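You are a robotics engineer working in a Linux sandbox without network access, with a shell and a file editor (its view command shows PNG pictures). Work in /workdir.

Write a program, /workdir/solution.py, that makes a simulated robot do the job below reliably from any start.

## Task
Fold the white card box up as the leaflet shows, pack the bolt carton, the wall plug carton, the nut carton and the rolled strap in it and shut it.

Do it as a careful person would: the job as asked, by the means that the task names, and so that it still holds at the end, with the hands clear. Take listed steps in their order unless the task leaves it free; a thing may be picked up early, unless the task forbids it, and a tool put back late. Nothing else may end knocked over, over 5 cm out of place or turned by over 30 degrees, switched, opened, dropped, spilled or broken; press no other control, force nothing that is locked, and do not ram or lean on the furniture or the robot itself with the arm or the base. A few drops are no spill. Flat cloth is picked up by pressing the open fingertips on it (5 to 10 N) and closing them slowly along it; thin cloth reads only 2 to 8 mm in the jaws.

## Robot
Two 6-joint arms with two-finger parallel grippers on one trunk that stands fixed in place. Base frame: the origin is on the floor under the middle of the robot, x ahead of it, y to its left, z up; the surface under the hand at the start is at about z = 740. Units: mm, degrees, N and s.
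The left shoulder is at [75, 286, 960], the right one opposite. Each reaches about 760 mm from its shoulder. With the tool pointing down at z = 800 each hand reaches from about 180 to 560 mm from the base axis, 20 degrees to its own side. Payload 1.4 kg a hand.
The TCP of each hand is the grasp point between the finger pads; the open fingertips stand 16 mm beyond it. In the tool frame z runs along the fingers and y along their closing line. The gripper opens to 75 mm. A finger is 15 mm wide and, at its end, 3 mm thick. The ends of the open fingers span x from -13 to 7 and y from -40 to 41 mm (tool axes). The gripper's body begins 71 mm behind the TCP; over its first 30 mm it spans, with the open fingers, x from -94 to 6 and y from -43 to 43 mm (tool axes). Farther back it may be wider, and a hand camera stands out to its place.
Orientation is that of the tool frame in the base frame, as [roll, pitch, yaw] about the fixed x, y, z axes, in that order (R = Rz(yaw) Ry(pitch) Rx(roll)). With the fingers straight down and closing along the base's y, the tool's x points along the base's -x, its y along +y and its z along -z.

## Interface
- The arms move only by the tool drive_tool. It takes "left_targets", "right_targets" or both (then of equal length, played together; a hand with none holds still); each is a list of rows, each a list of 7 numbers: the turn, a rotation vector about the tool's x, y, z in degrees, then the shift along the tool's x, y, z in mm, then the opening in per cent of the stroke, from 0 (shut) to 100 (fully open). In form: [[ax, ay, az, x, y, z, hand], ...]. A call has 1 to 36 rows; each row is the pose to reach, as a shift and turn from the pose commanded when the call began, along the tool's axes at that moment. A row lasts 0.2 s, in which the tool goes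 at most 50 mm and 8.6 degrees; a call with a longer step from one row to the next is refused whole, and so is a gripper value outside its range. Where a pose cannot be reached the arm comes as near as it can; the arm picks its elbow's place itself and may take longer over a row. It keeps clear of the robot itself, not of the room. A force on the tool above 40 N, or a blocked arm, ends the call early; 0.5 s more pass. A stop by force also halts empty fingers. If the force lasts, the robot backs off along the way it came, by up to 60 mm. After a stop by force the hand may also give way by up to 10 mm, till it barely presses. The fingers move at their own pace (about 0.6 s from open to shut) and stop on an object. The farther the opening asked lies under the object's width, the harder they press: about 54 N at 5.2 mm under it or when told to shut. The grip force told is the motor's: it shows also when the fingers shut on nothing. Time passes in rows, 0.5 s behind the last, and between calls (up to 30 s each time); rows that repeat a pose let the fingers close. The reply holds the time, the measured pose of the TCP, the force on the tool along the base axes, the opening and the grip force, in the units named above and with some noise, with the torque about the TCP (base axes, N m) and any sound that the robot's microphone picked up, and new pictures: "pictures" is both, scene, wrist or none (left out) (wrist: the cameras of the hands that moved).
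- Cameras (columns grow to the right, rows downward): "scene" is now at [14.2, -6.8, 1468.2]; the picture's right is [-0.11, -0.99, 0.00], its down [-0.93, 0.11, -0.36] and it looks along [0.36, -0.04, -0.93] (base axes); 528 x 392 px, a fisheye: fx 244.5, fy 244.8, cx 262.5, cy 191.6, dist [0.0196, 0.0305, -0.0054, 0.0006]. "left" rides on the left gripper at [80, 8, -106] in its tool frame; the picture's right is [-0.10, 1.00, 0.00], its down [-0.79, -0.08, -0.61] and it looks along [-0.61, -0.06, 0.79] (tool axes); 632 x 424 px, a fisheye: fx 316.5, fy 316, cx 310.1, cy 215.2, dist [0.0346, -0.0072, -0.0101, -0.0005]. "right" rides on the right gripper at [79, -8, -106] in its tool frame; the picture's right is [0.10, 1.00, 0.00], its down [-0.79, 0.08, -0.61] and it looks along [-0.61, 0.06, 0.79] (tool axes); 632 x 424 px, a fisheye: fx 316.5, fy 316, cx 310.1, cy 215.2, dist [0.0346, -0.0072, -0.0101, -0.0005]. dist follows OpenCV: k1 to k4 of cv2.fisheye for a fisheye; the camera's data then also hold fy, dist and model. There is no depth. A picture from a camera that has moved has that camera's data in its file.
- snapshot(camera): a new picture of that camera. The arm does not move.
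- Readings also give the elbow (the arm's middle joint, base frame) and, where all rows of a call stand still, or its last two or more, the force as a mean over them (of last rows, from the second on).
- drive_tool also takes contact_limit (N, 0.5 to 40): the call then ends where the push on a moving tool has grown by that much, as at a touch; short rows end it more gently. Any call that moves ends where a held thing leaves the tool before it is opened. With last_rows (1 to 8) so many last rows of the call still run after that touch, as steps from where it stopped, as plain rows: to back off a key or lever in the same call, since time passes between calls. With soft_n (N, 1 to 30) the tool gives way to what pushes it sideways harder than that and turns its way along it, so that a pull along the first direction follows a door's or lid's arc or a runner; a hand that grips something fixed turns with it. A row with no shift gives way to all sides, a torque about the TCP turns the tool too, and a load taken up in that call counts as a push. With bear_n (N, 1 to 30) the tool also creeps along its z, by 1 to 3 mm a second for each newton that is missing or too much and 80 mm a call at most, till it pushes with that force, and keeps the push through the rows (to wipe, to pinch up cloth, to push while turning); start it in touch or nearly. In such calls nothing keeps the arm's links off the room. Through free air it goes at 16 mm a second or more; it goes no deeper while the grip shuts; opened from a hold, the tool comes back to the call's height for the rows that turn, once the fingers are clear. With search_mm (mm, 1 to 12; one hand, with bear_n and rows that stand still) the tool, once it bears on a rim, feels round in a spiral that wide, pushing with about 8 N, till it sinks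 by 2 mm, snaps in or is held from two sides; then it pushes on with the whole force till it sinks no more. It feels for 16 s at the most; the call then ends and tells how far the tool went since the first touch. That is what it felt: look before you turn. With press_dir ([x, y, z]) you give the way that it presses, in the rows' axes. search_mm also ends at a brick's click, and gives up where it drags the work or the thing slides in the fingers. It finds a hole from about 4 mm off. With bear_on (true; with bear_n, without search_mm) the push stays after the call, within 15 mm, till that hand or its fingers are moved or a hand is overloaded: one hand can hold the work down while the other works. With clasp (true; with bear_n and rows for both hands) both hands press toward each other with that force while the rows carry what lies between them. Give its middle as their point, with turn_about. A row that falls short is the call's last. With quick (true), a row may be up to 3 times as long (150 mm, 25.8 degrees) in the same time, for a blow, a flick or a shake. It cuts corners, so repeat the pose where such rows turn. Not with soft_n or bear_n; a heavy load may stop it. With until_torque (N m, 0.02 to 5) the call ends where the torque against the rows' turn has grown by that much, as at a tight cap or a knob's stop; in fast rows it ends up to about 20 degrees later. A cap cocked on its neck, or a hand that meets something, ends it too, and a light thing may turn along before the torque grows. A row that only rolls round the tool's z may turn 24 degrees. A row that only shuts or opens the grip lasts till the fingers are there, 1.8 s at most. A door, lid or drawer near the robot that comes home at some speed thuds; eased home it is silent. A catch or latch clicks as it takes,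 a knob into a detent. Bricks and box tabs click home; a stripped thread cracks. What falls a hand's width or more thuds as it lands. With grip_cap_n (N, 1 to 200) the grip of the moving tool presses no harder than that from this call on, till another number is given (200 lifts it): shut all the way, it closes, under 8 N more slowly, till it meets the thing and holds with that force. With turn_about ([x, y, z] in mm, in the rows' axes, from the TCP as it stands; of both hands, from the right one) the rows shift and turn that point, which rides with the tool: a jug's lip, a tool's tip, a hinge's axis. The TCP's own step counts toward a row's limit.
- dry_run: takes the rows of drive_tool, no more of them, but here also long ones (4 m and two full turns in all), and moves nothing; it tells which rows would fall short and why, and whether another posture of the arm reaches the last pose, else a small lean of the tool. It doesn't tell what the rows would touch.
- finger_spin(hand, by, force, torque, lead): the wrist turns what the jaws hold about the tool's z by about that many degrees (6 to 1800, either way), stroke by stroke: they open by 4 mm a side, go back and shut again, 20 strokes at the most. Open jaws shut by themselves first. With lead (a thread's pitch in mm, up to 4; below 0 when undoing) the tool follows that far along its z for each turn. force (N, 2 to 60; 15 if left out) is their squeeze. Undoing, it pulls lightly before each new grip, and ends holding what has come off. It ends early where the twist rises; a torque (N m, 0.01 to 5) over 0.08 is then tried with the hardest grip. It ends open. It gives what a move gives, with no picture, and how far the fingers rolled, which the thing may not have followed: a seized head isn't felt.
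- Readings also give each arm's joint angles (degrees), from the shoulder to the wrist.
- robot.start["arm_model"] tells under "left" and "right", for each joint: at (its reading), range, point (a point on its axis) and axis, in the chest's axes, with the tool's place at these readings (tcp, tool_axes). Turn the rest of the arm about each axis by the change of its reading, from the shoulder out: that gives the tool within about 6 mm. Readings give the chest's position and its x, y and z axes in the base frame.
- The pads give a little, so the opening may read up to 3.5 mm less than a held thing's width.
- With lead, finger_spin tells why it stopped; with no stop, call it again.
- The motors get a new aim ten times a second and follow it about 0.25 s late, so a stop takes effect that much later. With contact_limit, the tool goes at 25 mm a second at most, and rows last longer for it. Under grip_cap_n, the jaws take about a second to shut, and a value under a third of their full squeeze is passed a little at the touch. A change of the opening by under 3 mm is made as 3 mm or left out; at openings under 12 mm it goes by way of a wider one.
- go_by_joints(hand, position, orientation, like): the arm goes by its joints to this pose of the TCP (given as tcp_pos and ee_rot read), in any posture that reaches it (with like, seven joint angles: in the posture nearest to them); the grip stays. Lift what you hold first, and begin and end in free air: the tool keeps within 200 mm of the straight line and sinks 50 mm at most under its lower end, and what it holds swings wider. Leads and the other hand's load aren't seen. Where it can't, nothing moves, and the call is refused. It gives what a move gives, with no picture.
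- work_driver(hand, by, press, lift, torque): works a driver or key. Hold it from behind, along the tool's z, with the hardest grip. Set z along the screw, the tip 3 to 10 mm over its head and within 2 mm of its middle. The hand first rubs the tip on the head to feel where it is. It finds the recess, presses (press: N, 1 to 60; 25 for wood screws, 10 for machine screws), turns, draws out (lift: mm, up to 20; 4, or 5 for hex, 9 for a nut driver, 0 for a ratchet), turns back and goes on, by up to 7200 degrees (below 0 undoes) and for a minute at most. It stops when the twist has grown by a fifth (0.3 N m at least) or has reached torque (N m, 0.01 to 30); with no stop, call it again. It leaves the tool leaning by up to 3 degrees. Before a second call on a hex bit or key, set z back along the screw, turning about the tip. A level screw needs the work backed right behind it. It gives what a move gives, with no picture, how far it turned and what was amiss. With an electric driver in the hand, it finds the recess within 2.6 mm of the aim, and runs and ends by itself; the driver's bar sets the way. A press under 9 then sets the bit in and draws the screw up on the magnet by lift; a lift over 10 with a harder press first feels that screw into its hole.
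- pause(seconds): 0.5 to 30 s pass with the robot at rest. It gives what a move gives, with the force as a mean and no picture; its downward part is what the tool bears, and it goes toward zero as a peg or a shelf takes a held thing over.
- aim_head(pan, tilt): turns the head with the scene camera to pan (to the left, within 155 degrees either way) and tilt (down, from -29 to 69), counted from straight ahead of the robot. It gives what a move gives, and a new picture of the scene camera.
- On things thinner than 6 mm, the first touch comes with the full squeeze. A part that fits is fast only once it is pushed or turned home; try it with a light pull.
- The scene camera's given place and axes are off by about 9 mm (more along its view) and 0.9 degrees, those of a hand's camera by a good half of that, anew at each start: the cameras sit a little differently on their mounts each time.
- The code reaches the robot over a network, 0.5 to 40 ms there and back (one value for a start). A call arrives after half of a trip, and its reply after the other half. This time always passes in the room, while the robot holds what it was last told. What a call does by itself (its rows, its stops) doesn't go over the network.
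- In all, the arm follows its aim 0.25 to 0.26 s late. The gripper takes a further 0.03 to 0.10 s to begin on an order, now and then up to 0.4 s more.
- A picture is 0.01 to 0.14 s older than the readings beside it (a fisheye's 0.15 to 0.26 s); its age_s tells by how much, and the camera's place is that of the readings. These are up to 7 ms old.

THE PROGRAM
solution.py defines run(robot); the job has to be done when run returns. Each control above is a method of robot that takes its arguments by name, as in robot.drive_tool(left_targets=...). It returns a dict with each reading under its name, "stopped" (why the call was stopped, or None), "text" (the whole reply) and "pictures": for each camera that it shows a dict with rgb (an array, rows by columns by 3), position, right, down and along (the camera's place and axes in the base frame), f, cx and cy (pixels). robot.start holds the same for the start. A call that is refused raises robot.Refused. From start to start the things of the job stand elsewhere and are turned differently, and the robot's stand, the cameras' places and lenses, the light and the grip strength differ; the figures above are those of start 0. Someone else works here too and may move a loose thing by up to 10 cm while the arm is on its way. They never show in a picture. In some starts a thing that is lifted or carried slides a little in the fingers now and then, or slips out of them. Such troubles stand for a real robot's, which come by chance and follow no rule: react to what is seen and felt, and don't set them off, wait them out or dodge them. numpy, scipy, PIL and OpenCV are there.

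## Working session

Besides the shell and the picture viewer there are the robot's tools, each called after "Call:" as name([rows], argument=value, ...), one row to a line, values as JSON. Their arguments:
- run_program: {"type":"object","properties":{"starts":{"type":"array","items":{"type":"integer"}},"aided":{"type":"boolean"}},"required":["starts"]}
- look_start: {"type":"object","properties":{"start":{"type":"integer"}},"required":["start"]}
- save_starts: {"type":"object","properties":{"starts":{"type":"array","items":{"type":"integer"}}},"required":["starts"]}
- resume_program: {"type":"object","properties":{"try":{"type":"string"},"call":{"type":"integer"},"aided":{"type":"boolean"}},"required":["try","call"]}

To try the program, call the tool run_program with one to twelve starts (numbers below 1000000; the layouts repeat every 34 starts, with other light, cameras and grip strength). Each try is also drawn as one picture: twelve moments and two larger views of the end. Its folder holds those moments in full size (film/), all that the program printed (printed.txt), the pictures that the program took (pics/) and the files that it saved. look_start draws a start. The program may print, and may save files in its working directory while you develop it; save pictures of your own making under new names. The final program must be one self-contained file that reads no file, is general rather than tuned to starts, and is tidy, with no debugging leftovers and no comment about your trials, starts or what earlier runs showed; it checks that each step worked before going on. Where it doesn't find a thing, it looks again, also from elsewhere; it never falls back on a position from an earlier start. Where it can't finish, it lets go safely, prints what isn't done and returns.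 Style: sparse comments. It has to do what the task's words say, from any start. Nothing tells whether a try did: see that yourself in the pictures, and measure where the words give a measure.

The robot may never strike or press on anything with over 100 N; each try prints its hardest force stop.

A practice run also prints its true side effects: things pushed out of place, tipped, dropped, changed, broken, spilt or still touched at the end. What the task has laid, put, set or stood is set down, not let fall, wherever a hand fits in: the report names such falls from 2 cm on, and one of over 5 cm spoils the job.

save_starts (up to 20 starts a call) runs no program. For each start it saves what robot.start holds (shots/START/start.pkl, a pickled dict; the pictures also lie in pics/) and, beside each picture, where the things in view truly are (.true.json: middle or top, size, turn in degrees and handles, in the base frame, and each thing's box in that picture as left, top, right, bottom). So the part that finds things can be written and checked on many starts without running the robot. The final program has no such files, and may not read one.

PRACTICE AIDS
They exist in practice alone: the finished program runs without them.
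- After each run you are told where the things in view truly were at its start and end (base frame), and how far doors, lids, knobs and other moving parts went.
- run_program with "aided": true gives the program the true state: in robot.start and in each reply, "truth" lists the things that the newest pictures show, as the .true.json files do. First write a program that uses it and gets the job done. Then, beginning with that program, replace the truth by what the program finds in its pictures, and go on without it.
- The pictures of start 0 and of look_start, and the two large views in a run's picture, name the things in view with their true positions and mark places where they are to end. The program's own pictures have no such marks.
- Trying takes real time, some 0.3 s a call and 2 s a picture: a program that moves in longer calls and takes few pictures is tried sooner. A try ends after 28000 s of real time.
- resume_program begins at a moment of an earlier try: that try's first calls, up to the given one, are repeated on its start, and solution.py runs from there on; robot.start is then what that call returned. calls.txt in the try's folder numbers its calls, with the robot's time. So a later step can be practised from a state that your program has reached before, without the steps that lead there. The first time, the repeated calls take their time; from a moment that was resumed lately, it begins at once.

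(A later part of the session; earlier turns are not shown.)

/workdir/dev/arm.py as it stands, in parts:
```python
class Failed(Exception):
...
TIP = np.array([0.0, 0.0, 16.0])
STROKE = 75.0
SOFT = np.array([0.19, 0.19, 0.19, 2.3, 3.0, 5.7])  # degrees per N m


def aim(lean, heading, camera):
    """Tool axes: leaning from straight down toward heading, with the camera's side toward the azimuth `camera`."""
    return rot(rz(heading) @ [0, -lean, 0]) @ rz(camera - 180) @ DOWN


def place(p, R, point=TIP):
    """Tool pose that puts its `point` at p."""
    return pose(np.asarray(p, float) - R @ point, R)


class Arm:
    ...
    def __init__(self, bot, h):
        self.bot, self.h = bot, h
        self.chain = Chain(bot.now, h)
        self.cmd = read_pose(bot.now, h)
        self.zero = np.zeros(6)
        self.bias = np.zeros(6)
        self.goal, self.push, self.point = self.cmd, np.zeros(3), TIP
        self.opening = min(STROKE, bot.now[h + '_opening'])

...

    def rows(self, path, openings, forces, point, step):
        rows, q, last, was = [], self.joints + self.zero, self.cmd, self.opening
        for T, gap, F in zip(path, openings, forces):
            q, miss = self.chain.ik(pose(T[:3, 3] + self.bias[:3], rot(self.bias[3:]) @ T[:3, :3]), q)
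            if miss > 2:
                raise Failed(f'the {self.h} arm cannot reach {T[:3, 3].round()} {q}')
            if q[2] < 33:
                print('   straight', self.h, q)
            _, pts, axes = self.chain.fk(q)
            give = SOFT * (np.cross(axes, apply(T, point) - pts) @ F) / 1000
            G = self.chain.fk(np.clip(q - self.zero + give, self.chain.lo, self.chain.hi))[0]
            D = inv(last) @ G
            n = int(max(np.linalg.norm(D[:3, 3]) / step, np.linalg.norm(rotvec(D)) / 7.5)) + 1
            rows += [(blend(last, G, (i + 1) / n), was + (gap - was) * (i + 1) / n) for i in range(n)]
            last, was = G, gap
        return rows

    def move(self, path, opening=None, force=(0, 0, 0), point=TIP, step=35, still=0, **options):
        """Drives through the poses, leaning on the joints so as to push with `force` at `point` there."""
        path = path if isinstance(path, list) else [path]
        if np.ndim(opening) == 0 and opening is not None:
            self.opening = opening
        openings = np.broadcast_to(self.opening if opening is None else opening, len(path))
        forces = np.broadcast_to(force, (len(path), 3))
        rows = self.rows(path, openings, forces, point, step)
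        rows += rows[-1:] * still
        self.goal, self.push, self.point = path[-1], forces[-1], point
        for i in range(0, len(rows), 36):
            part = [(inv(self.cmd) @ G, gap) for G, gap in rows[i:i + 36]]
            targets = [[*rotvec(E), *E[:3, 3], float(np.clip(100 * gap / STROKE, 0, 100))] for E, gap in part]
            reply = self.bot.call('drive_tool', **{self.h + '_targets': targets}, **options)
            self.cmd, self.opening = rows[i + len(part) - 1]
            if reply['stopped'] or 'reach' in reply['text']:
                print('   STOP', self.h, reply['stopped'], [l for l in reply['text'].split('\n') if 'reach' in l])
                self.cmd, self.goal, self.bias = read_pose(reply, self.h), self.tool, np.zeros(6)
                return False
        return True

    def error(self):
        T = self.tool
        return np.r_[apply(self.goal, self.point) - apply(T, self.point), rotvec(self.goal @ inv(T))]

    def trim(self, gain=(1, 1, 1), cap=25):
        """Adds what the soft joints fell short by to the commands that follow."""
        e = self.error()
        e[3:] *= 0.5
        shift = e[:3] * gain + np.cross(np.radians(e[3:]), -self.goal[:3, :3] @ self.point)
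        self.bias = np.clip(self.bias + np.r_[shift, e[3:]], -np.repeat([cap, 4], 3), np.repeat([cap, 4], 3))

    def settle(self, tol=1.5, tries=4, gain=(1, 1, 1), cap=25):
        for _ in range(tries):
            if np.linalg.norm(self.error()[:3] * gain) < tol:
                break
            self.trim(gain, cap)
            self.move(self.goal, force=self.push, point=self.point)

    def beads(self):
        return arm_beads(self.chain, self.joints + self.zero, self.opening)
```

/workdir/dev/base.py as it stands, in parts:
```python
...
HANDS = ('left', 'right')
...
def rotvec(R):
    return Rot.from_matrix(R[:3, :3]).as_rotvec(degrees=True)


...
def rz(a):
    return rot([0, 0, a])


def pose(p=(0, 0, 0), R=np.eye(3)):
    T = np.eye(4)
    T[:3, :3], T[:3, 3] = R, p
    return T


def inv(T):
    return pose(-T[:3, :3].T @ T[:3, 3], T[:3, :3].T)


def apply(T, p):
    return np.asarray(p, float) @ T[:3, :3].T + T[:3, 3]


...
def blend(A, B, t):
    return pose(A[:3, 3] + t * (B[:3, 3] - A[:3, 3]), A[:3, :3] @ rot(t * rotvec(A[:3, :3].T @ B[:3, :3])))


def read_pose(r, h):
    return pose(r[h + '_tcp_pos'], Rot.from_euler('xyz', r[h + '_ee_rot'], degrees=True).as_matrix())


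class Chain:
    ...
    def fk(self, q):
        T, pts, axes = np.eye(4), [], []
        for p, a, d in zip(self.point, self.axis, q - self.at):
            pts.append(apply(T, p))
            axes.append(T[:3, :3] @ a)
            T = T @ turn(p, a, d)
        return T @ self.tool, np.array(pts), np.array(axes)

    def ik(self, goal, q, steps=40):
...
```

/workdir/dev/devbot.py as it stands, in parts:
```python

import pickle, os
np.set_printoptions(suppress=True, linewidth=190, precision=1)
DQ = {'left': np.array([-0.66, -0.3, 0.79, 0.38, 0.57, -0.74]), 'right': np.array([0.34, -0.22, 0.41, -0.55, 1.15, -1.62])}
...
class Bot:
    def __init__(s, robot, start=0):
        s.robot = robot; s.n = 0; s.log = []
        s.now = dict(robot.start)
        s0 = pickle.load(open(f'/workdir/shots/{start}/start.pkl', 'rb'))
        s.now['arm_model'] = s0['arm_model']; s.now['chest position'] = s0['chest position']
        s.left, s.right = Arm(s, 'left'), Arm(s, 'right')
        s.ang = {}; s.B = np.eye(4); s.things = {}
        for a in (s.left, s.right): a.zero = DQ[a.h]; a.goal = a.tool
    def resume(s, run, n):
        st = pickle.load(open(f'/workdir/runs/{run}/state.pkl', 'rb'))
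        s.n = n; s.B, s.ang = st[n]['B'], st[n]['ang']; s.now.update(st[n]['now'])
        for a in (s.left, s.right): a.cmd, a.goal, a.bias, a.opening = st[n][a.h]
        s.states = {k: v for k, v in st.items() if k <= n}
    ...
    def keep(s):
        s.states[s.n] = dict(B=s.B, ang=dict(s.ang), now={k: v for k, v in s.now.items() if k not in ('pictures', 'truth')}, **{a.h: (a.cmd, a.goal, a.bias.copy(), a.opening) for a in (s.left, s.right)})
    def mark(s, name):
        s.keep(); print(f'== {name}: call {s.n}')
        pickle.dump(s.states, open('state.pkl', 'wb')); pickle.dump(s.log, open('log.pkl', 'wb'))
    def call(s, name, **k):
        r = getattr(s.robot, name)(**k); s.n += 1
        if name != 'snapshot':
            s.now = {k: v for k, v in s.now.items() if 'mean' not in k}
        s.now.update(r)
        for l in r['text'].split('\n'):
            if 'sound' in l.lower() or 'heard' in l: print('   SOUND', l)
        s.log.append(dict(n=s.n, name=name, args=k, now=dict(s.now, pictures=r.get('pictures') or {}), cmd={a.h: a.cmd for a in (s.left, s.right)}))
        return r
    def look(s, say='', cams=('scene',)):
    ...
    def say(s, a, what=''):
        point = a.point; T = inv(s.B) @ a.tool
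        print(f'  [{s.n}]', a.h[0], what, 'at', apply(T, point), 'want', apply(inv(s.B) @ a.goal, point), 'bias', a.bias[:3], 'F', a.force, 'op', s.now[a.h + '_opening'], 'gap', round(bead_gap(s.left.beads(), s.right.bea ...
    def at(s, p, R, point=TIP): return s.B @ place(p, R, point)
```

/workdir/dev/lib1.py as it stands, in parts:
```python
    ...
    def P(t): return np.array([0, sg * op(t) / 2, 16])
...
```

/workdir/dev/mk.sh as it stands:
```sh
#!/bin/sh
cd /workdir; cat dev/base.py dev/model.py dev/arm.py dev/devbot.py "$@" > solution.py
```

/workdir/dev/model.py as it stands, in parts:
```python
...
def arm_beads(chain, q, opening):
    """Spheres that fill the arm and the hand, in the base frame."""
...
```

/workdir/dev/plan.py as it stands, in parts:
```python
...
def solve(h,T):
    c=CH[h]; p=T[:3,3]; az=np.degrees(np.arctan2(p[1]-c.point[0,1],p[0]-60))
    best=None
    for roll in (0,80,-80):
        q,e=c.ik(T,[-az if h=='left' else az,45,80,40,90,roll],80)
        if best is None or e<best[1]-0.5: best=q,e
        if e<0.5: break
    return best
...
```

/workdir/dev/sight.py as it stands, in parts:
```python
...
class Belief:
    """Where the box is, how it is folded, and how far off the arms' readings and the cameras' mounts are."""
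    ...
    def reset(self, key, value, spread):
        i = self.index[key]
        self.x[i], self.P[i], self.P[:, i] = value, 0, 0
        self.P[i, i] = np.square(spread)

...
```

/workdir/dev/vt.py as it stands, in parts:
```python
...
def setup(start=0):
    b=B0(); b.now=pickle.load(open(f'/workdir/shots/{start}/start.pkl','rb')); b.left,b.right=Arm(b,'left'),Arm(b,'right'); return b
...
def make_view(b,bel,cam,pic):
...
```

```bash
cd /workdir; python3 - <<'E'
import re
s=open('dev/arm.py').read()
a=s.index("    def rows("); b=s.index("    def move(")
s=s[:a]+'''    def rows(self, path, openings, forces, point, step):
        """Commands that lead through the poses, allowing for the joints' give and friction."""
        rows, q, last = [], self.aimed, self.cmd
        was = self.goal, self.opening, self.push
        for now in zip(path, openings, forces):
            D = inv(was[0]) @ now[0]
            n = int(max(np.linalg.norm(D[:3, 3]) / step, np.linalg.norm(rotvec(D)) / 6.5)) + 1
            for t in np.arange(1, n + 1) / n:
                T, gap, F = blend(was[0], now[0], t), was[1] + t * (now[1] - was[1]), was[2] + t * (now[2] - was[2])
                before, (q, miss) = q, self.chain.ik(T, q)
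                if miss > 2:
                    raise Failed(f'the {self.h} arm cannot reach {T[:3, 3].round()} {q}')
                if q[2] < 33:
                    print('   straight', self.h, q)
                self.drag = np.clip(self.drag + 4 * (q - before), -DRAG, DRAG)
                _, pts, axes = self.chain.fk(q)
                torque = np.cross(axes, apply(T, point) - pts) @ F / 1000
                G = self.chain.fk(np.clip(q - self.zero + (SOFT + FLEX) * torque + self.drag + self.bias, self.chain.lo, self.chain.hi))[0]
                D = inv(last) @ G
                m = int(max(np.linalg.norm(D[:3, 3]) / 48, np.linalg.norm(rotvec(D)) / 8.3)) + 1
                rows += [(blend(last, G, (i + 1) / m), gap) for i in range(m)]
                last = G
            was = now
        self.aimed = q
        return rows

'''+s[b:]
s=s.replace("SOFT = np.array([0.19, 0.19, 0.19, 2.3, 3.0, 5.7])  # degrees per N m","SOFT = np.array([0.19, 0.19, 0.19, 2.3, 3.0, 5.7])  # degrees per N m\nFLEX = np.zeros(6)\nDRAG = np.array([0.1, 0.38, 0.33, 0.5, 0.5, 0.4])")
s=s.replace("        self.opening = min(STROKE","        self.aimed, self.drag = self.joints, np.zeros(6)\n        self.opening = min(STROKE")
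s=s.replace("""        if np.ndim(opening) == 0 and opening is not None:
            self.opening = opening
""","""        if np.ndim(opening) == 0 and opening is not None:
            self.opening = opening
""")
s=s.replace("self.cmd, self.goal, self.bias = read_pose(reply, self.h), self.tool, np.zeros(6)","self.cmd, self.goal, self.aimed = read_pose(reply, self.h), self.tool, self.joints + self.zero\n                self.push, self.drag, self.bias = np.zeros(3), np.zeros(6), np.zeros(6)")
a=s.index("    def trim("); b=s.index("    def beads(")
s=s[:a]+'''    def settle(self, tol=1.5, tries=3):
        """Makes up for what the joints fell short by."""
        for _ in range(tries):
            if np.linalg.norm(self.error()[:3]) < tol:
                break
            goal, self.goal, self.aimed = self.goal, self.tool, self.joints + self.zero
            self.move(goal, force=self.push, point=self.point, still=2)

'''+s[b:]
open('dev/arm.py','w').write(s)
s=open('dev/devbot.py').read()
s=s.replace("a.zero = DQ[a.h]; a.goal = a.tool","a.zero = DQ[a.h]; a.goal = a.tool; a.aimed = a.joints + a.zero")
s=s.replace("for a in (s.left, s.right): a.cmd, a.goal, a.bias, a.opening = st[n][a.h]","for a in (s.left, s.right): a.__dict__.update(st[n][a.h])")
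s=s.replace("{a.h: (a.cmd, a.goal, a.bias.copy(), a.opening) for a in (s.left, s.right)}","{a.h: copy.deepcopy({k: v for k, v in a.__dict__.items() if k not in ('bot', 'chain')}) for a in (s.left, s.right)}")
s=s.replace("import pickle, os","import pickle, os, copy")
s=s.replace("'bias', a.bias[:3], ","")
s=s.replace("cmd={a.h: a.cmd for a in (s.left, s.right)}","cmd={a.h: a.cmd for a in (s.left, s.right)}, aimed={a.h: a.aimed for a in (s.left, s.right)}, drag={a.h: a.drag for a in (s.left, s.right)}, push={a.h: a.push for a in (s.left, s.right)}")
open('dev/devbot.py','w').write(s)
E
cat > dev/exp10.py <<'E'

UP = np.array([0, 0, 1.0])
def run(robot):
    b = Bot(robot); L, Rt = b.left, b.right
    b.B = pose([452, 74, 740], rz(-4)); rng = np.random.default_rng(1)
    for a in (L, Rt):
        if a is Rt: L.move(place([250, 380, 900], aim(0, 0, 180)))
        else: Rt.move(place([250, -380, 900], aim(0, 0, 180)))
        n = 0
        while n < 22:
            T = b.at([rng.uniform(-130, 90), rng.uniform(-110, 180 if a is L else 60), rng.uniform(35, 70)], aim(rng.uniform(0, 40), rng.uniform(-180, 180), rng.uniform(60, 300)))
            ok = True; q = a.aimed
            for t in np.linspace(0, 1, 8):
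                G = blend(a.goal, T, t); q, e = a.chain.ik(G, q)
                ok &= e < 0.5 and q[2] > 42 and min((q - a.chain.lo).min(), (a.chain.hi - q).min()) > 4 and arm_beads(a.chain, q, 30)[:, 2].min() > 765
            if not ok: continue
            n += 1
            a.move(T, 30, still=2); e = a.error(); b.look('', (a.h,))
            d = rng.normal(0, 6, 3); a.move(pose(d) @ T, still=2); print('err', e, a.error()); b.look('', (a.h,))
        R = aim(15, -30, 170) if a is L else aim(30, 45, 200)
        a.move([pose([0, 0, 60]) @ a.goal, b.at([0, -20, 60], R), b.at([0, -20, 15], R)], 0, still=2); b.look('', (a.h,))
        for F in ([0, 0, -5], [0, 0, -12], [0, 0, -22], [6, 0, -22], [-6, 0, -22], [0, 6, -22], [0, -6, -22], [0, 0, -22], [0, 0, -8]):
            a.move(b.at([0, -20, 3], R), force=F, step=8, still=3); b.say(a, str(F)); b.look('', (a.h,))
        a.move(b.at([0, -20, 15], R), still=2); b.look('', (a.h,))
        a.move(b.at([0, -20, 150], R))
    b.mark('end')
E
dev/mk.sh dev/exp10.py; timeout 300 python3 dev/fake.py | tail -3
```

```text
(no output)
```

```bash
cd /workdir; sed -i 's/^            if not ok: continue/            tries = locals().get("tries", 0) + 1\n            if tries > 3000: raise Failed(f"{a.h} {n} {a.aimed} {a.chain.lo} {a.chain.hi}")\n            if not ok: continue/' dev/exp10.py; sed -i 's/tries > 3000/tries > 400/' dev/exp10.py; dev/mk.sh dev/exp10.py; time timeout 100 python3 dev/fake.py | tail -3
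```

```text
  [143] look  ([390, 220, 741], 0, 0) ns=20 fs=20
err [-0.8 -1.5 -2.9 -0.7 -0.1  0.4] [-0.  -1.8 -2.3 -0.5  0.1  0.3]
  [145] look  ([390, 220, 741], 0, 0) ns=20 fs=20Traceback (most recent call last):
  File "/workdir/dev/fake.py", line 34, in <module>
    S.run(F)
    ~~~~~^^^
  File "/workdir/solution.py", line 409, in run
    if tries > 400: raise Failed(f"{a.h} {n} {a.aimed} {a.chain.lo} {a.chain.hi}")
                    ^^^^^^^^^^^^^^^^^^^^^^^^^^^^^^^^^^^^^^^^^^^^^^^^^^^^^^^^^^^^^^
solution.Failed: right 8 [ 49.4  53.4  73.4  44.6  74.8 114.2] [-148.  -88.    2.  -88.    2. -118.] [173. 118. 175.  88. 178. 118.]

real	0m13.865s
user	0m13.967s
sys	0m0.046s
```

```bash
cd /workdir; sed -i 's/np.linspace(0, 1, 8)/np.linspace(0.15, 1, 7)/; s/tries > 400/tries > 1500/; s/.min()) > 4 and/.min()) > 4 + 5 * t and/' dev/exp10.py; dev/mk.sh dev/exp10.py; time timeout 200 python3 dev/fake.py | tail -3
```

```text
  [223] look  ([390, 220, 741], 0, 0) ns=20 fs=20
   straight right [55.9 64.2 26.3 59.9 95.4 34.4]
== end: call 224
real	0m8.536s
user	0m8.666s
sys	0m0.048s
```

Call:
run_program(starts=[0], aided=true)

```text
start 0: the program ran to its end; ended at 233 s after 224 calls; force stops 0; side effects: none; picture: runs/023_start0/film.png
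truly, at the start (base frame, mm): white card box middle [452.0, 74.0, 741.0], turned -4.0 degrees; bolt carton middle [624.0, -226.0, 763.0], turned -79.0 degrees; white card box inside top [453.0, 76.0, 743.0], turned -4.0 degrees; wall plug carton middle [557.0, -260.0, 763.0], turned -79.0 degrees; nut carton middle [476.0, -225.0, 763.0], turned -79.0 degrees; rolled strap middle [431.0, -311.0, 763.0], turned -79.0 degrees; white card box left side middle [325.0, 84.0, 741.0], turned to 0.0 degrees (shut 90.0, open 0.0); white card box left front ear middle [318.0, -19.0, 741.0], turned to -0.0 degrees (shut 90.0, open 0.0); white card box left back ear middle [332.0, 186.0, 741.0], turned to 0.0 degrees (shut 90.0, open 0.0); wax tin middle [420.0, -415.0, 761.0], turned -90.0 degrees; white card box inner wall middle [441.0, -88.0, 741.0], turned to -0.0 degrees (shut 90.0, open 0.0); fittings board middle [522.0, -247.0, 746.0], turned -79.0 degrees; white card box wall top middle [443.0, -58.0, 741.0], turned to -0.0 degrees (shut 90.0, open 0.0); white card box front wall middle [445.0, -29.0, 741.0], turned to -0.0 degrees (shut 90.0, open 0.0); wax pad middle [380.0, -488.0, 750.0], turned -90.0 degrees; white card box back wall middle [460.0, 178.0, 741.0], turned to -0.0 degrees (shut 90.0, open 0.0)
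truly, at the end (base frame, mm): white card box middle [453.0, 75.0, 741.0], turned -4.0 degrees; bolt carton middle [624.0, -226.0, 763.0], turned -79.0 degrees; white card box inside top [453.0, 76.0, 743.0], turned -4.0 degrees; wall plug carton middle [557.0, -260.0, 763.0], turned -79.0 degrees; nut carton middle [476.0, -225.0, 763.0], turned -79.0 degrees; rolled strap middle [431.0, -311.0, 763.0], turned -79.0 degrees; white card box front wall middle [445.0, -28.0, 742.0], turned to 0.0 degrees (shut 90.0, open 0.0); white card box wall top middle [443.0, -58.0, 742.0], turned to -0.0 degrees (shut 90.0, open 0.0); white card box back wall middle [460.0, 178.0, 742.0], turned to 0.0 degrees (shut 90.0, open 0.0); white card box left side middle [325.0, 84.0, 742.0], turned to 0.0 degrees (shut 90.0, open 0.0); white card box right side middle [581.0, 66.0, 742.0], turned to 0.0 degrees (shut 90.0, open 0.0); white card box inner wall middle [441.0, -87.0, 742.0], turned to -0.0 degrees (shut 90.0, open 0.0); white card box left lid wing middle [350.0, 287.0, 742.0], turned to 0.0 degrees (shut 90.0, open 0.0); white card box left front ear middle [318.0, -19.0, 742.0], turned to 0.0 degrees (shut 90.0, open 0.0); white card box right front ear middle [573.0, -37.0, 742.0], turned to 0.0 degrees (shut 90.0, open 0.0); white card box left back ear middle [332.0, 186.0, 742.0], turned to 0.0 degrees (shut 90.0, open 0.0)
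truly, parts that move: white card box left side turns from 90 (shut) to 0 (open) degrees: 0 at the start, 0 to 0 on the way, 0 at the end; white card box left front ear turns from 90 (shut) to 0 (open) degrees: -0 at the start, -0 to -0 on the way, 0 at the end; white card box left back ear turns from 90 (shut) to 0 (open) degrees: 0 at the start, 0 to 0 on the way, 0 at the end; white card box inner wall turns from 90 (shut) to 0 (open) degrees: -0 at the start, -0 to -0 on the way, -0 at the end; white card box wall top turns from 90 (shut) to 0 (open) degrees: -0 at the start, -0 to -0 on the way, -0 at the end; white card box front wall turns from 90 (shut) to 0 (open) degrees: -0 at the start, -0 to -0 on the way, 0 at the end; white card box back wall turns from 90 (shut) to 0 (open) degrees: -0 at the start, -0 to -0 on the way, 0 at the end; white card box left lid wing turns from 90 (shut) to 0 (open) degrees: 0 at the start, 0 to 0 on the way, 0 at the end
 0.1] [ 0.2 -1.7  0.5 -0.  -0.1 -0.3]
  [177] look  ([453.0, 74.0, 741.0], -4.0, 0) 
  [179] look  ([453.0, 74.0, 741.0], -4.0, 0) 
err [ 2.5  1.6  1.6  0.2 -0.1  0. ] [-0.2 -0.9  1.6  0.1  0.   0.1]
  [181] look  ([453.0, 74.0, 741.0], -4.0, 0) 
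  [183] look  ([453.0, 74.0, 741.0], -4.0, 0) 
err [ 0.3 -0.2  0.2 -0.1 -0.2  0.2] [-0.1  0.9  1.4  0.3  0.1  0. ]
  [185] look  ([453.0, 74.0, 741.0], -4.0, 0) 
  [187] look  ([453.0, 74.0, 741.0], -4.0, 0) 
err [-0.7  3.3 -0.8  0.2  0.2  0.3] [ 1.1  3.5  1.1  0.4 -0.2  0.3]
  [189] look  ([453.0, 74.0, 741.0], -4.0, 0) 
  [191] look  ([453.0, 74.0, 741.0], -4.0, 0) 
err [ 1.6  2.3  2.7  0.2 -0.2 -0.2] [ 0.8  0.3  1.6  0.   0.  -0.1]
  [193] look  ([453.0, 74.0, 741.0], -4.0, 0) 
  [195] look  ([453.0, 74.0, 741.0], -4.0, 0) 
err [-0.1  0.6 -0.2 -0.2 -0.1 -0.1] [ 3.1  1.   2.8  0.2 -0.5  0. ]
  [197] look  ([453.0, 74.0, 741.0], -4.0, 0) 
  [199] look  ([453.0, 74.0, 741.0], -4.0, 0) 
err [ 0.4  1.   1.9  0.1 -0.3 -0. ] [-0.7 -0.2  1.5 -0.2 -0.2 -0.1]
  [201] look  ([453.0, 74.0, 741.0], -4.0, 0) 
  [203] look  ([453.0, 74.0, 741.0], -4.0, 0) 
  [204] r [0, 0, -5] at [ -4.3 -24.3   2.8] want [  0. -20.   3.] F [-4.3 -4.8 17.6] op 0.0 gap 287
  [205] look  ([453.0, 74.0, 741.0], -4.0, 0) 
  [206] r [0, 0, -12] at [ -5.5 -24.4   1. ] want [  0. -20.   3.] F [-5.2 -5.9 26.4] op 0.0 gap 288
  [207] look  ([453.0, 75.0, 741.0], -4.0, 0) 
  [208] r [0, 0, -22] at [ -8.7 -28.2  -5.5] want [  0. -20.   3.] F [-4.  -6.2 29.2] op 0.0 gap 287
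  [209] look  ([453.0, 75.0, 741.0], -4.0, 0) 
  [210] r [6, 0, -22] at [ -5.1 -28.6  -4.1] want [  0. -20.   3.] F [-7.8 -6.5 29.5] op 0.0 gap 290
  [211] look  ([453.0, 75.0, 741.0], -4.0, 0) 
  [212] r [-6, 0, -22] at [-12.1 -28.7  -7.5] want [  0. -20.   3.] F [-2.  -6.9 32.4] op 0.0 gap 287
  [213] look  ([453.0, 75.0, 741.0], -4.0, 0) 
  [214] r [0, 6, -22] at [ -8.9 -25.1  -3.8] want [  0. -20.   3.] F [-3.3 -9.1 29.6] op 0.0 gap 286
  [215] look  ([453.0, 75.0, 741.0], -4.0, 0) 
  [216] r [0, -6, -22] at [ -8.  -32.3  -7.4] want [  0. -20.   3.] F [-4.9 -2.9 29.2] op 0.0 gap 291
  [217] look  ([453.0, 75.0, 741.0], -4.0, 0) 
  [218] r [0, 0, -22] at [ -9.  -28.3  -5.6] want [  0. -20.   3.] F [-3.6 -4.8 28.9] op 0.0 gap 287
  [219] look  ([453.0, 75.0, 741.0], -4.0, 0) 
  [220] r [0, 0, -8] at [ -5.3 -24.3   2.4] want [  0. -20.   3.] F [-4.  -5.4 21.6] op 0.0 gap 286
  [221] look  ([453.0, 75.0, 741.0], -4.0, 0) 
  [223] look  ([453.0, 75.0, 741.0], -4.0, 0) 
== end: call 224
```

```bash
cd /workdir; grep -E "l \[" runs/023_start0/printed.txt; python3 - <<'E'
import re,numpy as np
t=open('/workdir/runs/023_start0/printed.txt').read()
E=np.array([[float(x) for x in re.sub(r'[\[\]]',' ',l[3:]).split()] for l in t.split('\n') if l.startswith('err')])
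np.set_printoptions(precision=2,suppress=True)
for s in (slice(0,22),slice(22,44)): print(E[s].mean(0),'\n',E[s].std(0))
E
cat > dev/t_cal.py <<'E'
exec(open('/workdir/dev/vt.py').read())
DQ = {'left': np.array([-0.66, -0.3, 0.79, 0.38, 0.57, -0.74]), 'right': np.array([0.34, -0.22, 0.41, -0.55, 1.15, -1.62])}
b=setup(0); out=[]
for l in pickle.load(open('runs/023_start0/log.pkl','rb')):
  for h,p in l['now']['pictures'].items():
    if h=='scene': continue
    b.now=l['now']; bel=Belief(); bel.reset('box',[452.4,74.2,-4],.001); bel.reset('bench',740,0.001)
    for k in NAMES[1:]: bel.reset(k,0,0.001)
    for hh in HANDS: bel.reset(hh+' zero',DQ[hh],0.001); bel.reset(hh+' mount',0,0.001)
    bel.reset(h+' slack',0,[1,1.5,1.5,3,3,3]); P0=bel.P.copy()
    v=make_view(b,bel,h,p); r=bel.fit([v]); x=bel[h+' slack']
    bel.reset(h+' slack',x,10); r=bel.fit([v],(3,2.5,2.5))
    i=bel.index[h+' slack']; a=getattr(b,h)
    out.append(dict(n=l['n'],h=h,r=r,q=a.joints,d=bel[h+' slack']+DQ[h],P=bel.P[np.ix_(i,i)],drag=l['drag'][h],aimed=l['aimed'][h],push=l['push'][h],cmd=l['cmd'][h],read=read_pose(b.now,h),F=np.array(b.now[h+'_wrist_force']),M=np.array(b.now[h+'_wrist_torque']),cam=inv(read_pose(b.now,h))@v[0].read))
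pickle.dump(out,open('dev/cal.pkl','wb')); print(len(out),[o['r'] for o in out[::4]])
E
python3 dev/t_cal.py
```

```text
  [92] l [0, 0, -5] at [ -5.2 -17.2   1.8] want [  0. -20.   3.] F [-2.4  1.9 13.7] op 0.0 gap 370
  [94] l [0, 0, -12] at [ -5.4 -16.7   0.5] want [  0. -20.   3.] F [-0.2  0.9 22.6] op 0.0 gap 370
  [96] l [0, 0, -22] at [ -8.7 -15.4  -3.1] want [  0. -20.   3.] F [-2.   1.4 28.3] op 0.0 gap 369
  [98] l [6, 0, -22] at [ -4.5 -14.5  -0.6] want [  0. -20.   3.] F [-3.7  1.  27.9] op 0.0 gap 372
  [100] l [-6, 0, -22] at [-11.9 -15.9  -3.2] want [  0. -20.   3.] F [ 0.9  1.2 27.7] op 0.0 gap 371
  [102] l [0, 6, -22] at [ -8.5 -12.5  -2.4] want [  0. -20.   3.] F [-0.8 -1.8 27.3] op 0.0 gap 375
  [104] l [0, -6, -22] at [ -7.7 -19.1  -0. ] want [  0. -20.   3.] F [-1.4  4.7 26.5] op 0.0 gap 370
  [106] l [0, 0, -22] at [ -7.3 -16.   -0.5] want [  0. -20.   3.] F [-1.3  0.5 26.4] op 0.0 gap 372
  [108] l [0, 0, -8] at [ -6.2 -17.7   2.3] want [  0. -20.   3.] F [-0.8  1.1 15.3] op 0.0 gap 371
[ 0.66 -0.16  0.53 -0.05 -0.1   0.01  0.68 -0.24  0.54 -0.03 -0.13 -0.  ] 
 [1.3  1.01 0.51 0.16 0.17 0.17 1.36 0.84 1.07 0.12 0.24 0.11]
[ 0.75  0.4   0.85  0.03 -0.14  0.02  0.62  0.06  0.71  0.   -0.1   0.02] 
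 [1.25 1.43 1.06 0.18 0.16 0.18 1.32 1.16 1.11 0.18 0.18 0.16]
110 [(91, 94), (53, 60), (62, 72), (93, 104), (81, 86), (58, 63), (94, 98), (101, 93), (52, 51), (63, 69), (99, 105), (60, 66), (58, 61), (59, 63), (49, 52), (77, 81), (42, 39), (49, 54), (91, 94), (94, 104), (74, 75), (60, 65), (113, 109), (73, 87), (89, 89), (84, 77), (42, 73), (83, 76)]
```

```bash
cd /workdir; cat > dev/t_cal2.py <<'E'
exec(open('/workdir/dev/vt.py').read())
np.set_printoptions(precision=2)
b=setup(0); D=pickle.load(open('dev/cal.pkl','rb'))
def jac(c,q,P):
    T,pts,ax=c.fk(q); p=apply(T,P); return np.vstack([np.radians(np.cross(ax,p-pts)).T,ax.T]),T,pts,ax
for h in HANDS:
  c=getattr(b,h).chain
  for model in ('zero','zero mount','zero mount drag','zero mount grav','zero mount drag grav','zero mount drag grav load'):
    S=[o for o in D if o['h']==h and o['r'][0]>0.7*o['r'][1] and ('load' in model or not o['push'].any())]
    A=[];W=[];y=[];Jt=[]
    for o in S:
        J,T,pts,ax=jac(c,o['q'],TIP); Jc=jac(c,o['q'],o['cam'][:3,3])[0]; Rc=(T@o['cam'])[:3,:3]
        cols=[np.eye(6)]; pr=[3]*6
        if 'mount' in model: cols.append(np.linalg.solve(Jc,np.kron(np.eye(2),Rc))); pr+=[4,4,4,.6,.6,.6]
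        if 'drag' in model: cols.append(np.diag(o['drag']/DRAG)); pr+=[1]*6
        if 'grav' in model:
            hand=apply(T,[-20,0,-110]); g=np.array([0,0,-1.])
            tq=np.cross(ax,hand-pts)@g*8/1000; tq[1]+=np.cross(ax[1],pts[2]-pts[1])@g*12/1000+np.cross(ax[1],pts[3]-pts[1])@g*10/1000; tq[2]+=np.cross(ax[2],pts[3]-pts[2])@g*10/1000
            cols.append(np.diag(tq)); pr+=[.3,.3,.3,2,2,2]
        if 'load' in model: cols.append(np.diag(-np.cross(ax,apply(T,TIP)-pts)@o['push']/1000)); pr+=[1,1,1,3,3,3]
        A.append(np.hstack(cols)); y.append(o['d']); W.append(np.linalg.inv(o['P']+np.diag([.05,.05,.05,.1,.1,.1])**2)); Jt.append(J)
    if 1: # box error
        for k,o in enumerate(S):
            p=apply(c.fk(o['q'])[0],TIP); M=np.zeros((6,4)); M[:3,:3]=np.eye(3); M[:3,3]=np.radians(np.cross([0,0,1],p-[452,74,740])); M[5,3]=1
            A[k]=np.hstack([A[k],np.linalg.solve(Jt[k],M)])
        pr+=[.4,.4,.1,.3]
    H=np.diag(1/np.array(pr)**2.)+sum(a.T@w@a for a,w in zip(A,W)); x=np.linalg.solve(H,sum(a.T@w@d for a,w,d in zip(A,W,y)))
    R=np.array([J@(d-a@x) for a,d,J in zip(A,y,Jt)]); chi=np.mean([(d-a@x)@w@(d-a@x) for a,w,d in zip(A,W,y)])
    print(h,model,len(S),'rms',np.sqrt((R**2).mean(0)),'chi',round(chi,1))
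    if model in('zero mount','zero mount drag grav load'):
        sd=np.sqrt(np.diag(np.linalg.inv(H)))
        for k,nm in enumerate(model.split()): print('    ',nm,x[6*k:6*k+6],'+-',sd[6*k:6*k+6])
        print('     box',x[-4:])
  print(np.array([np.r_[o['push'],r] for o,r in zip(S,R) if o['push'].any()]))
E
python3 dev/t_cal2.py
```

```text
left zero 46 rms [1.32 1.6  0.92 0.25 0.34 0.22] chi 29.3
left zero mount 46 rms [0.88 1.44 0.7  0.22 0.24 0.23] chi 15.8
     zero [-0.06  0.04  0.51  0.23  0.75 -0.64] +- [0.05 0.05 0.08 0.05 0.03 0.56]
     mount [ 1.23 -2.49  0.75 -0.15 -0.27 -0.11] +- [1.21 0.13 0.17 0.02 0.34 0.44]
     box [ 2.35 -1.34  0.07 -0.06]
left zero mount drag 46 rms [0.69 1.25 0.61 0.18 0.19 0.2 ] chi 11.5
left zero mount grav 46 rms [0.71 1.37 0.77 0.18 0.13 0.22] chi 12.7
left zero mount drag grav 46 rms [0.6  1.14 0.65 0.17 0.12 0.19] chi 9.0
left zero mount drag grav load 55 rms [0.62 1.17 0.66 0.17 0.12 0.18] chi 9.2
     zero [-0.06 -0.41  0.19  0.42  0.72 -0.78] +- [0.05 0.11 0.19 0.07 0.03 0.56]
     mount [ 1.15 -3.4   1.23 -0.07 -0.19 -0.17] +- [1.21 0.18 0.19 0.03 0.34 0.44]
     drag [-0.09 -0.07 -0.03 -0.07 -0.02 -0.12] +- [0.01 0.01 0.02 0.02 0.02 0.02]
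     grav [ 0.    0.04  0.04  0.93  0.43 -1.19] +- [0.3  0.01 0.06 0.1  0.14 0.35]
     load [0.13 0.06 0.02 0.36 0.21 0.44] +- [0.02 0.   0.01 0.07 0.08 0.36]
     box [ 2.   -1.15  0.   -0.02]
[[  0.     0.    -5.     0.09   0.16   0.47  -0.03  -0.1   -0.17]
 [  0.     0.   -12.    -0.26  -0.14   0.02  -0.01  -0.01  -0.22]
 [  0.     0.   -22.     1.29  -0.28   1.29  -0.21  -0.21  -0.14]
 [  6.     0.   -22.     0.11  -0.59  -0.31  -0.15  -0.18  -0.2 ]
 [ -6.     0.   -22.     1.13   0.8    0.98   0.05  -0.09  -0.07]
 [  0.     6.   -22.     0.94   1.61   0.22   0.06   0.15   0.01]
 [  0.    -6.   -22.     0.09   1.44  -1.13   0.14  -0.04  -0.15]
 [  0.     0.   -22.    -0.21   1.52  -0.89   0.03   0.18  -0.01]
 [  0.     0.    -8.     0.53   2.19  -0.56  -0.03   0.16   0.01]]
right zero 46 rms [2.62 2.99 1.77 0.59 0.32 0.3 ] chi 63.4
right zero mount 46 rms [1.27 1.56 1.32 0.28 0.29 0.3 ] chi 18.0
     zero [ 0.33  0.16  0.18 -0.64  1.08 -1.62] +- [0.04 0.06 0.09 0.05 0.03 0.56]
     mount [-0.47  2.67  2.25 -0.41 -0.45 -0.49] +- [1.21 0.17 0.18 0.02 0.34 0.44]
     box [ 0.63  0.64  0.03 -0.11]
right zero mount drag 46 rms [0.96 1.23 1.02 0.18 0.23 0.25] chi 8.9
right zero mount grav 46 rms [1.1  1.49 1.26 0.2  0.32 0.29] chi 14.4
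right zero mount drag grav 46 rms [0.86 1.19 1.   0.13 0.26 0.24] chi 7.2
right zero mount drag grav load 50 rms [0.88 1.17 0.98 0.12 0.25 0.24] chi 7.0
     zero [ 0.3  -0.08 -0.27 -0.58  1.01 -1.7 ] +- [0.04 0.14 0.32 0.06 0.03 0.56]
     mount [-0.44  2.33  2.47 -0.36 -0.46 -0.48] +- [1.21 0.2  0.2  0.03 0.34 0.44]
     drag [-0.13 -0.08  0.02 -0.12 -0.12 -0.13] +- [0.01 0.01 0.02 0.02 0.02 0.02]
     grav [0.   0.03 0.07 0.64 1.11 0.67] +- [0.3  0.01 0.09 0.1  0.21 0.48]
     load [ 0.06  0.1  -0.03  0.35  0.47  1.93] +- [0.03 0.01 0.02 0.12 0.26 0.82]
     box [ 0.24  0.28  0.01 -0.17]
[[  0.     0.    -5.     1.58   0.22   1.08   0.16  -0.11  -0.01]
 [  0.     0.   -12.     1.1   -1.3   -0.59  -0.01   0.06  -0.09]
 [  0.     6.   -22.     0.12   0.18   0.27   0.02   0.02  -0.1 ]
 [  0.     0.    -8.    -0.62  -0.38  -0.32  -0.05   0.12   0.07]]
```

```bash
cd /workdir; cat dev/t_lay.py; python3 dev/t_lay.py | cut -c1-200
```

```text
import json,glob,numpy as np,pickle
out={}
for n in range(34):
    th={}
    for f in glob.glob(f'shots/{n}/pics/*.true.json'):
        for t in json.load(open(f))['things']: th[t['name']]=t
    out[n]=th
    b=th.get('white card box')
    if b is None:
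        print(n,'no box',list(th)); continue
    bd=th.get('fittings board'); w=th.get('wax tin')
    c=np.array(b['centre'][:2]); a=np.radians(b['yaw']); R=np.array([[np.cos(a),-np.sin(a)],[np.sin(a),np.cos(a)]])
    s=''
    if bd:
        a2=np.radians(bd['yaw']); R2=np.array([[np.cos(a2),-np.sin(a2)],[np.sin(a2),np.cos(a2)]])
        cs=np.array([[sx*95,sy*140] for sx in(-1,1) for sy in(-1,1)])@R2.T+bd['centre'][:2]
        cb=(cs-c)@R; k=np.argsort(-cb[:,1])[:2]
        s=f"board {bd['centre'][:2]} {bd['yaw']:.0f} corners(box) {cb[k].round().astype(int).tolist()}"
    print(n,c.astype(int),int(b['yaw']),'edge',w and int(w['centre'][0]-110),'dL',int(np.hypot(c[0]-60,c[1]-300)),'dR',int(np.hypot(c[0]-60,c[1]+300)),s)
pickle.dump(out,open('dev/layouts.pkl','wb'))
0 [452  74] -4 edge 310 dL 452 dR 541 board [522.0, -247.0] -79 corners(box) [[203, -187], [-68, -260]]
1 [439 238] 1 edge 310 dL 384 dR 658 board [524.0, -89.0] -106 corners(box) [[-27, -197], [241, -279]]
2 [378 232] 1 edge None dL 325 dR 619 
3 [450 240] 4 edge 260 dL 394 dR 666 board [552.0, -86.0] 107 corners(box) [[194, -208], [-79, -271]]
4 [415 117] 2 edge 260 dL 399 dR 547 board [451.0, -235.0] -107 corners(box) [[-78, -218], [187, -309]]
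5 [474  98] 15 edge 310 dL 460 dR 574 
6 [445  88] -9 edge 310 dL 439 dR 546 board [525.0, -218.0] -100 corners(box) [[-11, -192], [269, -197]]
7 [402 169] -14 edge None dL 366 dR 580 board [431.0, -146.0] -93 corners(box) [[224, -179], [-51, -232]]
8 [430 139] 2 edge 310 dL 403 dR 574 
9 [438 267] 6 edge 260 dL 379 dR 681 
10 [343 126] 8 edge 210 dL 332 dR 511 board [397.0, -167.0] -82 corners(box) [[-127, -203], [153, -203]]
11 [474 171] 0 edge 310 dL 433 dR 627 board [497.0, -173.0] -74 corners(box) [[131, -214], [-138, -291]]
12 [428 228] 10 edge 260 dL 374 dR 643 
13 [405 223] 1 edge 260 dL 353 dR 626 
14 [433 188] -3 edge 260 dL 389 dR 614 board [490.0, -138.0] 90 corners(box) [[209, -220], [-71, -235]]
15 [404 123] -14 edge 260 dL 386 dR 545 
16 [516  -6] 20 edge 360 dL 549 dR 542 board [594.0, -288.0] -77 corners(box) [[-151, -180], [127, -214]]
17 [378 173] 0 edge 260 dL 342 dR 569 board [454.0, -201.0] -97 corners(box) [[-51, -263], [227, -297]]
18 [462 156] 19 edge 310 dL 427 dR 607 
19 [483  52] -6 edge 310 dL 490 dR 550 
20 [447 211] -4 edge None dL 397 dR 641 
21 [335 207] -1 edge 210 dL 290 dR 576 
22 [442 207] -7 edge 260 dL 393 dR 634 
23 [379 165] -2 edge None dL 346 dR 563 
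24 [392 106] 4 edge 210 dL 384 dR 524 
25 [475 208] 3 edge 310 dL 425 dR 655 
26 [474 213] 7 edge 310 dL 423 dR 659 board [516.0, -79.0] -76 corners(box) [[133, -184], [-144, -218]]
27 [509  89] 15 edge 360 dL 496 dR 594 
28 [488 113] 12 edge None dL 467 dR 594 
29 [470  57] 13 edge 310 dL 476 dR 543 board [509.0, -281.0] -89 corners(box) [[-155, -216], [119, -274]]
30 [336 129] 0 edge 210 dL 324 dR 510 board [384.0, -187.0] -98 corners(box) [[-77, -202], [200, -241]]
31 [496 131] -3 edge 310 dL 467 dR 613 board [473.0, -172.0] 76 corners(box) [[-126, -184], [148, -237]]
32 [397 108] 3 edge 210 dL 387 dR 529 board [505.0, -248.0] 90 corners(box) [[-46, -259], [234, -274]]
33 [450 274] -16 edge 310 dL 390 dR 693 
```

```bash
cd /workdir; cat dev/exp7.py; cat runs/020_start0/printed.txt | head -20; cat dev/arm.py | sed -n 60,120p
```

```text
def run(robot):
    b = Bot(robot); L, Rt = b.left, b.right
    b.B = pose([452, 74, 740], rz(-4.1))
    R = aim(0, 0, 180)
    hold(b, L, [0, 30], R, 75, 14)
    B1 = pose([390, 220, 740], rz(0))
    L.move(B1 @ inv(b.B) @ L.goal, force=[-2, 5, -14], step=12)
    L.settle(2, gain=(1, 1, 0)); b.say(L, 'dragged')
    lift(L, 110)
    b.look('drag', ('left',))
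    R = aim(0, 0, 90)
    L.move(b.at([-164, 10, 110], R), 0)
    Rh = aim(45, 85, 175)
    Rt.move(b.at([30, -120, 150], Rh), 0)
    hold(b, Rt, [30, -55], Rh, 0, 20, 60)
    b.look('held', ('scene',))
    b.mark('held')
    s = -1
    tip = side_stroke(b, L, s, 0, R, 0, 45, 1.5, 6); b.look('', ('left',))
    L.move([b.at(tip(t) + [s * (45 - t) / 3, 0, 0], R) for t in (35, 20)]); b.look('rest', ('left',))
    t0 = b.ang['near side']
    tip = side_stroke(b, L, s, 0, R, t0, 135, min(16, 53 * np.sin(np.radians(t0)) - 1), 4); b.look('', ('left',))
    L.settle(2); b.say(L); b.look('', ('left',)); b.call('pause', seconds=3)
    L.move([b.at(tip(t), R) for t in (120, 100, 80, 65)]); b.look('rest', ('left', 'scene'))
    b.mark('end')
  [7] l hold at [-2.5 31.   0.4] want [ 0.  30.   2.1] bias [-0.4 -0.7  0. ] F [ 2.  -2.2 14.8] op 74.8 gap 272
  [11] l dragged at [-74.2 172.6   0.4] want [-74.4 171.1   2.1] bias [-5.1 -3.7  0. ] F [ 2.7 -0.6 12.9] op 74.6 gap 399
  [14] look drag ([398.0, 208.0, 742.0], -2.0, 0) 
  [21] r hold at [ 30.4 -54.   -2. ] want [ 30.  -55.    2.8] bias [3.6 0.8 0. ] F [-1.8 -4.9 20.2] op 0.0 gap 114
  [22] look held ([398.0, 209.0, 741.0], -2.0, 0) 
== held: call 22
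  [27] l down at [-170.1    3.7   -4.2] want [-166.9    0.    -6. ] bias [-1.2  2.3  0.6] F [-0.1  0.2  1.5] op 0.0 gap 54
  [28] l at edge at [-159.7    1.4   -1.7] want [-157.9    0.    -1.5] bias [-1.2  2.3  0.6] F [-3.5  0.4 -2.4] op 0.0 gap 52
  [29] l 45 at [-128.6   -3.7   37.8] want [-142.4    0.    37.5] bias [-1.2  2.3  0.6] F [-0.5 -0.2 -1.1] op 0.0 gap 47
  [30] look  ([399.0, 210.0, 741.0], -2.0, 0) ns=-1
  [32] look rest ([399.0, 210.0, 741.0], -2.0, 0) ns=-1
  [38] l down at [-169.2    2.6   -4.3] want [-166.1    0.    -6. ] bias [-2.3  0.7  0.2] F [-0.1  0.2  1.4] op 0.0 gap 53
  [39] l at edge at [-160.3    1.8   -2.1] want [-157.1    0.    -1.5] bias [-2.3  0.7  0.2] F [-2.3  0.7 -2.6] op 0.0 gap 52
  [40] l 135 at [-62.4  -2.   45.3] want [-66.    0.   43.4] bias [-2.3  0.7  0.2] F [-2.2  0.8  0.7] op 0.0 gap 42
  [41] look  ([399.0, 210.0, 741.0], -2.0, 0) 
  [44] l  at [-65.2  -0.3  42.1] want [-66.    0.   43.4] bias [-9.7  3.  -1.2] F [-0.4 -0.2  1.4] op 0.0 gap 41
  [45] look  ([399.0, 210.0, 741.0], -2.0, 0) 
  [49] look rest ([399.0, 210.0, 741.0], -2.0, 0) 
== end: call 49
                if miss > 2:
                    raise Failed(f'the {self.h} arm cannot reach {T[:3, 3].round()} {q}')
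                if q[2] < 33:
                    print('   straight', self.h, q)
                self.drag = np.clip(self.drag + 4 * (q - before), -DRAG, DRAG)
                _, pts, axes = self.chain.fk(q)
                torque = np.cross(axes, apply(T, point) - pts) @ F / 1000
                G = self.chain.fk(np.clip(q - self.zero + (SOFT + FLEX) * torque + self.drag + self.bias, self.chain.lo, self.chain.hi))[0]
                D = inv(last) @ G
                m = int(max(np.linalg.norm(D[:3, 3]) / 48, np.linalg.norm(rotvec(D)) / 8.3)) + 1
                rows += [(blend(last, G, (i + 1) / m), gap) for i in range(m)]
                last = G
            was = now
        self.aimed = q
        return rows

    def move(self, path, opening=None, force=(0, 0, 0), point=TIP, step=35, still=0, **options):
        """Drives through the poses, leaning on the joints so as to push with `force` at `point` there."""
        path = path if isinstance(path, list) else [path]
        if np.ndim(opening) == 0 and opening is not None:
            self.opening = opening
        openings = np.broadcast_to(self.opening if opening is None else opening, len(path))
        forces = np.broadcast_to(force, (len(path), 3))
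        rows = self.rows(path, openings, forces, point, step)
        rows += rows[-1:] * still
        self.goal, self.push, self.point = path[-1], forces[-1], point
        for i in range(0, len(rows), 36):
            part = [(inv(self.cmd) @ G, gap) for G, gap in rows[i:i + 36]]
            targets = [[*rotvec(E), *E[:3, 3], float(np.clip(100 * gap / STROKE, 0, 100))] for E, gap in part]
            reply = self.bot.call('drive_tool', **{self.h + '_targets': targets}, **options)
            self.cmd, self.opening = rows[i + len(part) - 1]
            if reply['stopped'] or 'reach' in reply['text']:
                print('   STOP', self.h, reply['stopped'], [l for l in reply['text'].split('\n') if 'reach' in l])
                self.cmd, self.goal, self.aimed = read_pose(reply, self.h), self.tool, self.joints + self.zero
                self.push, self.drag, self.bias = np.zeros(3), np.zeros(6), np.zeros(6)
                return False
        return True

    def error(self):
        T = self.tool
        return np.r_[apply(self.goal, self.point) - apply(T, self.point), rotvec(self.goal @ inv(T))]

    def settle(self, tol=1.5, tries=3):
        """Makes up for what the joints fell short by."""
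        for _ in range(tries):
            if np.linalg.norm(self.error()[:3]) < tol:
                break
            goal, self.goal, self.aimed = self.goal, self.tool, self.joints + self.zero
            self.move(goal, force=self.push, point=self.point, still=2)

    def beads(self):
        return arm_beads(self.chain, self.joints + self.zero, self.opening)
```

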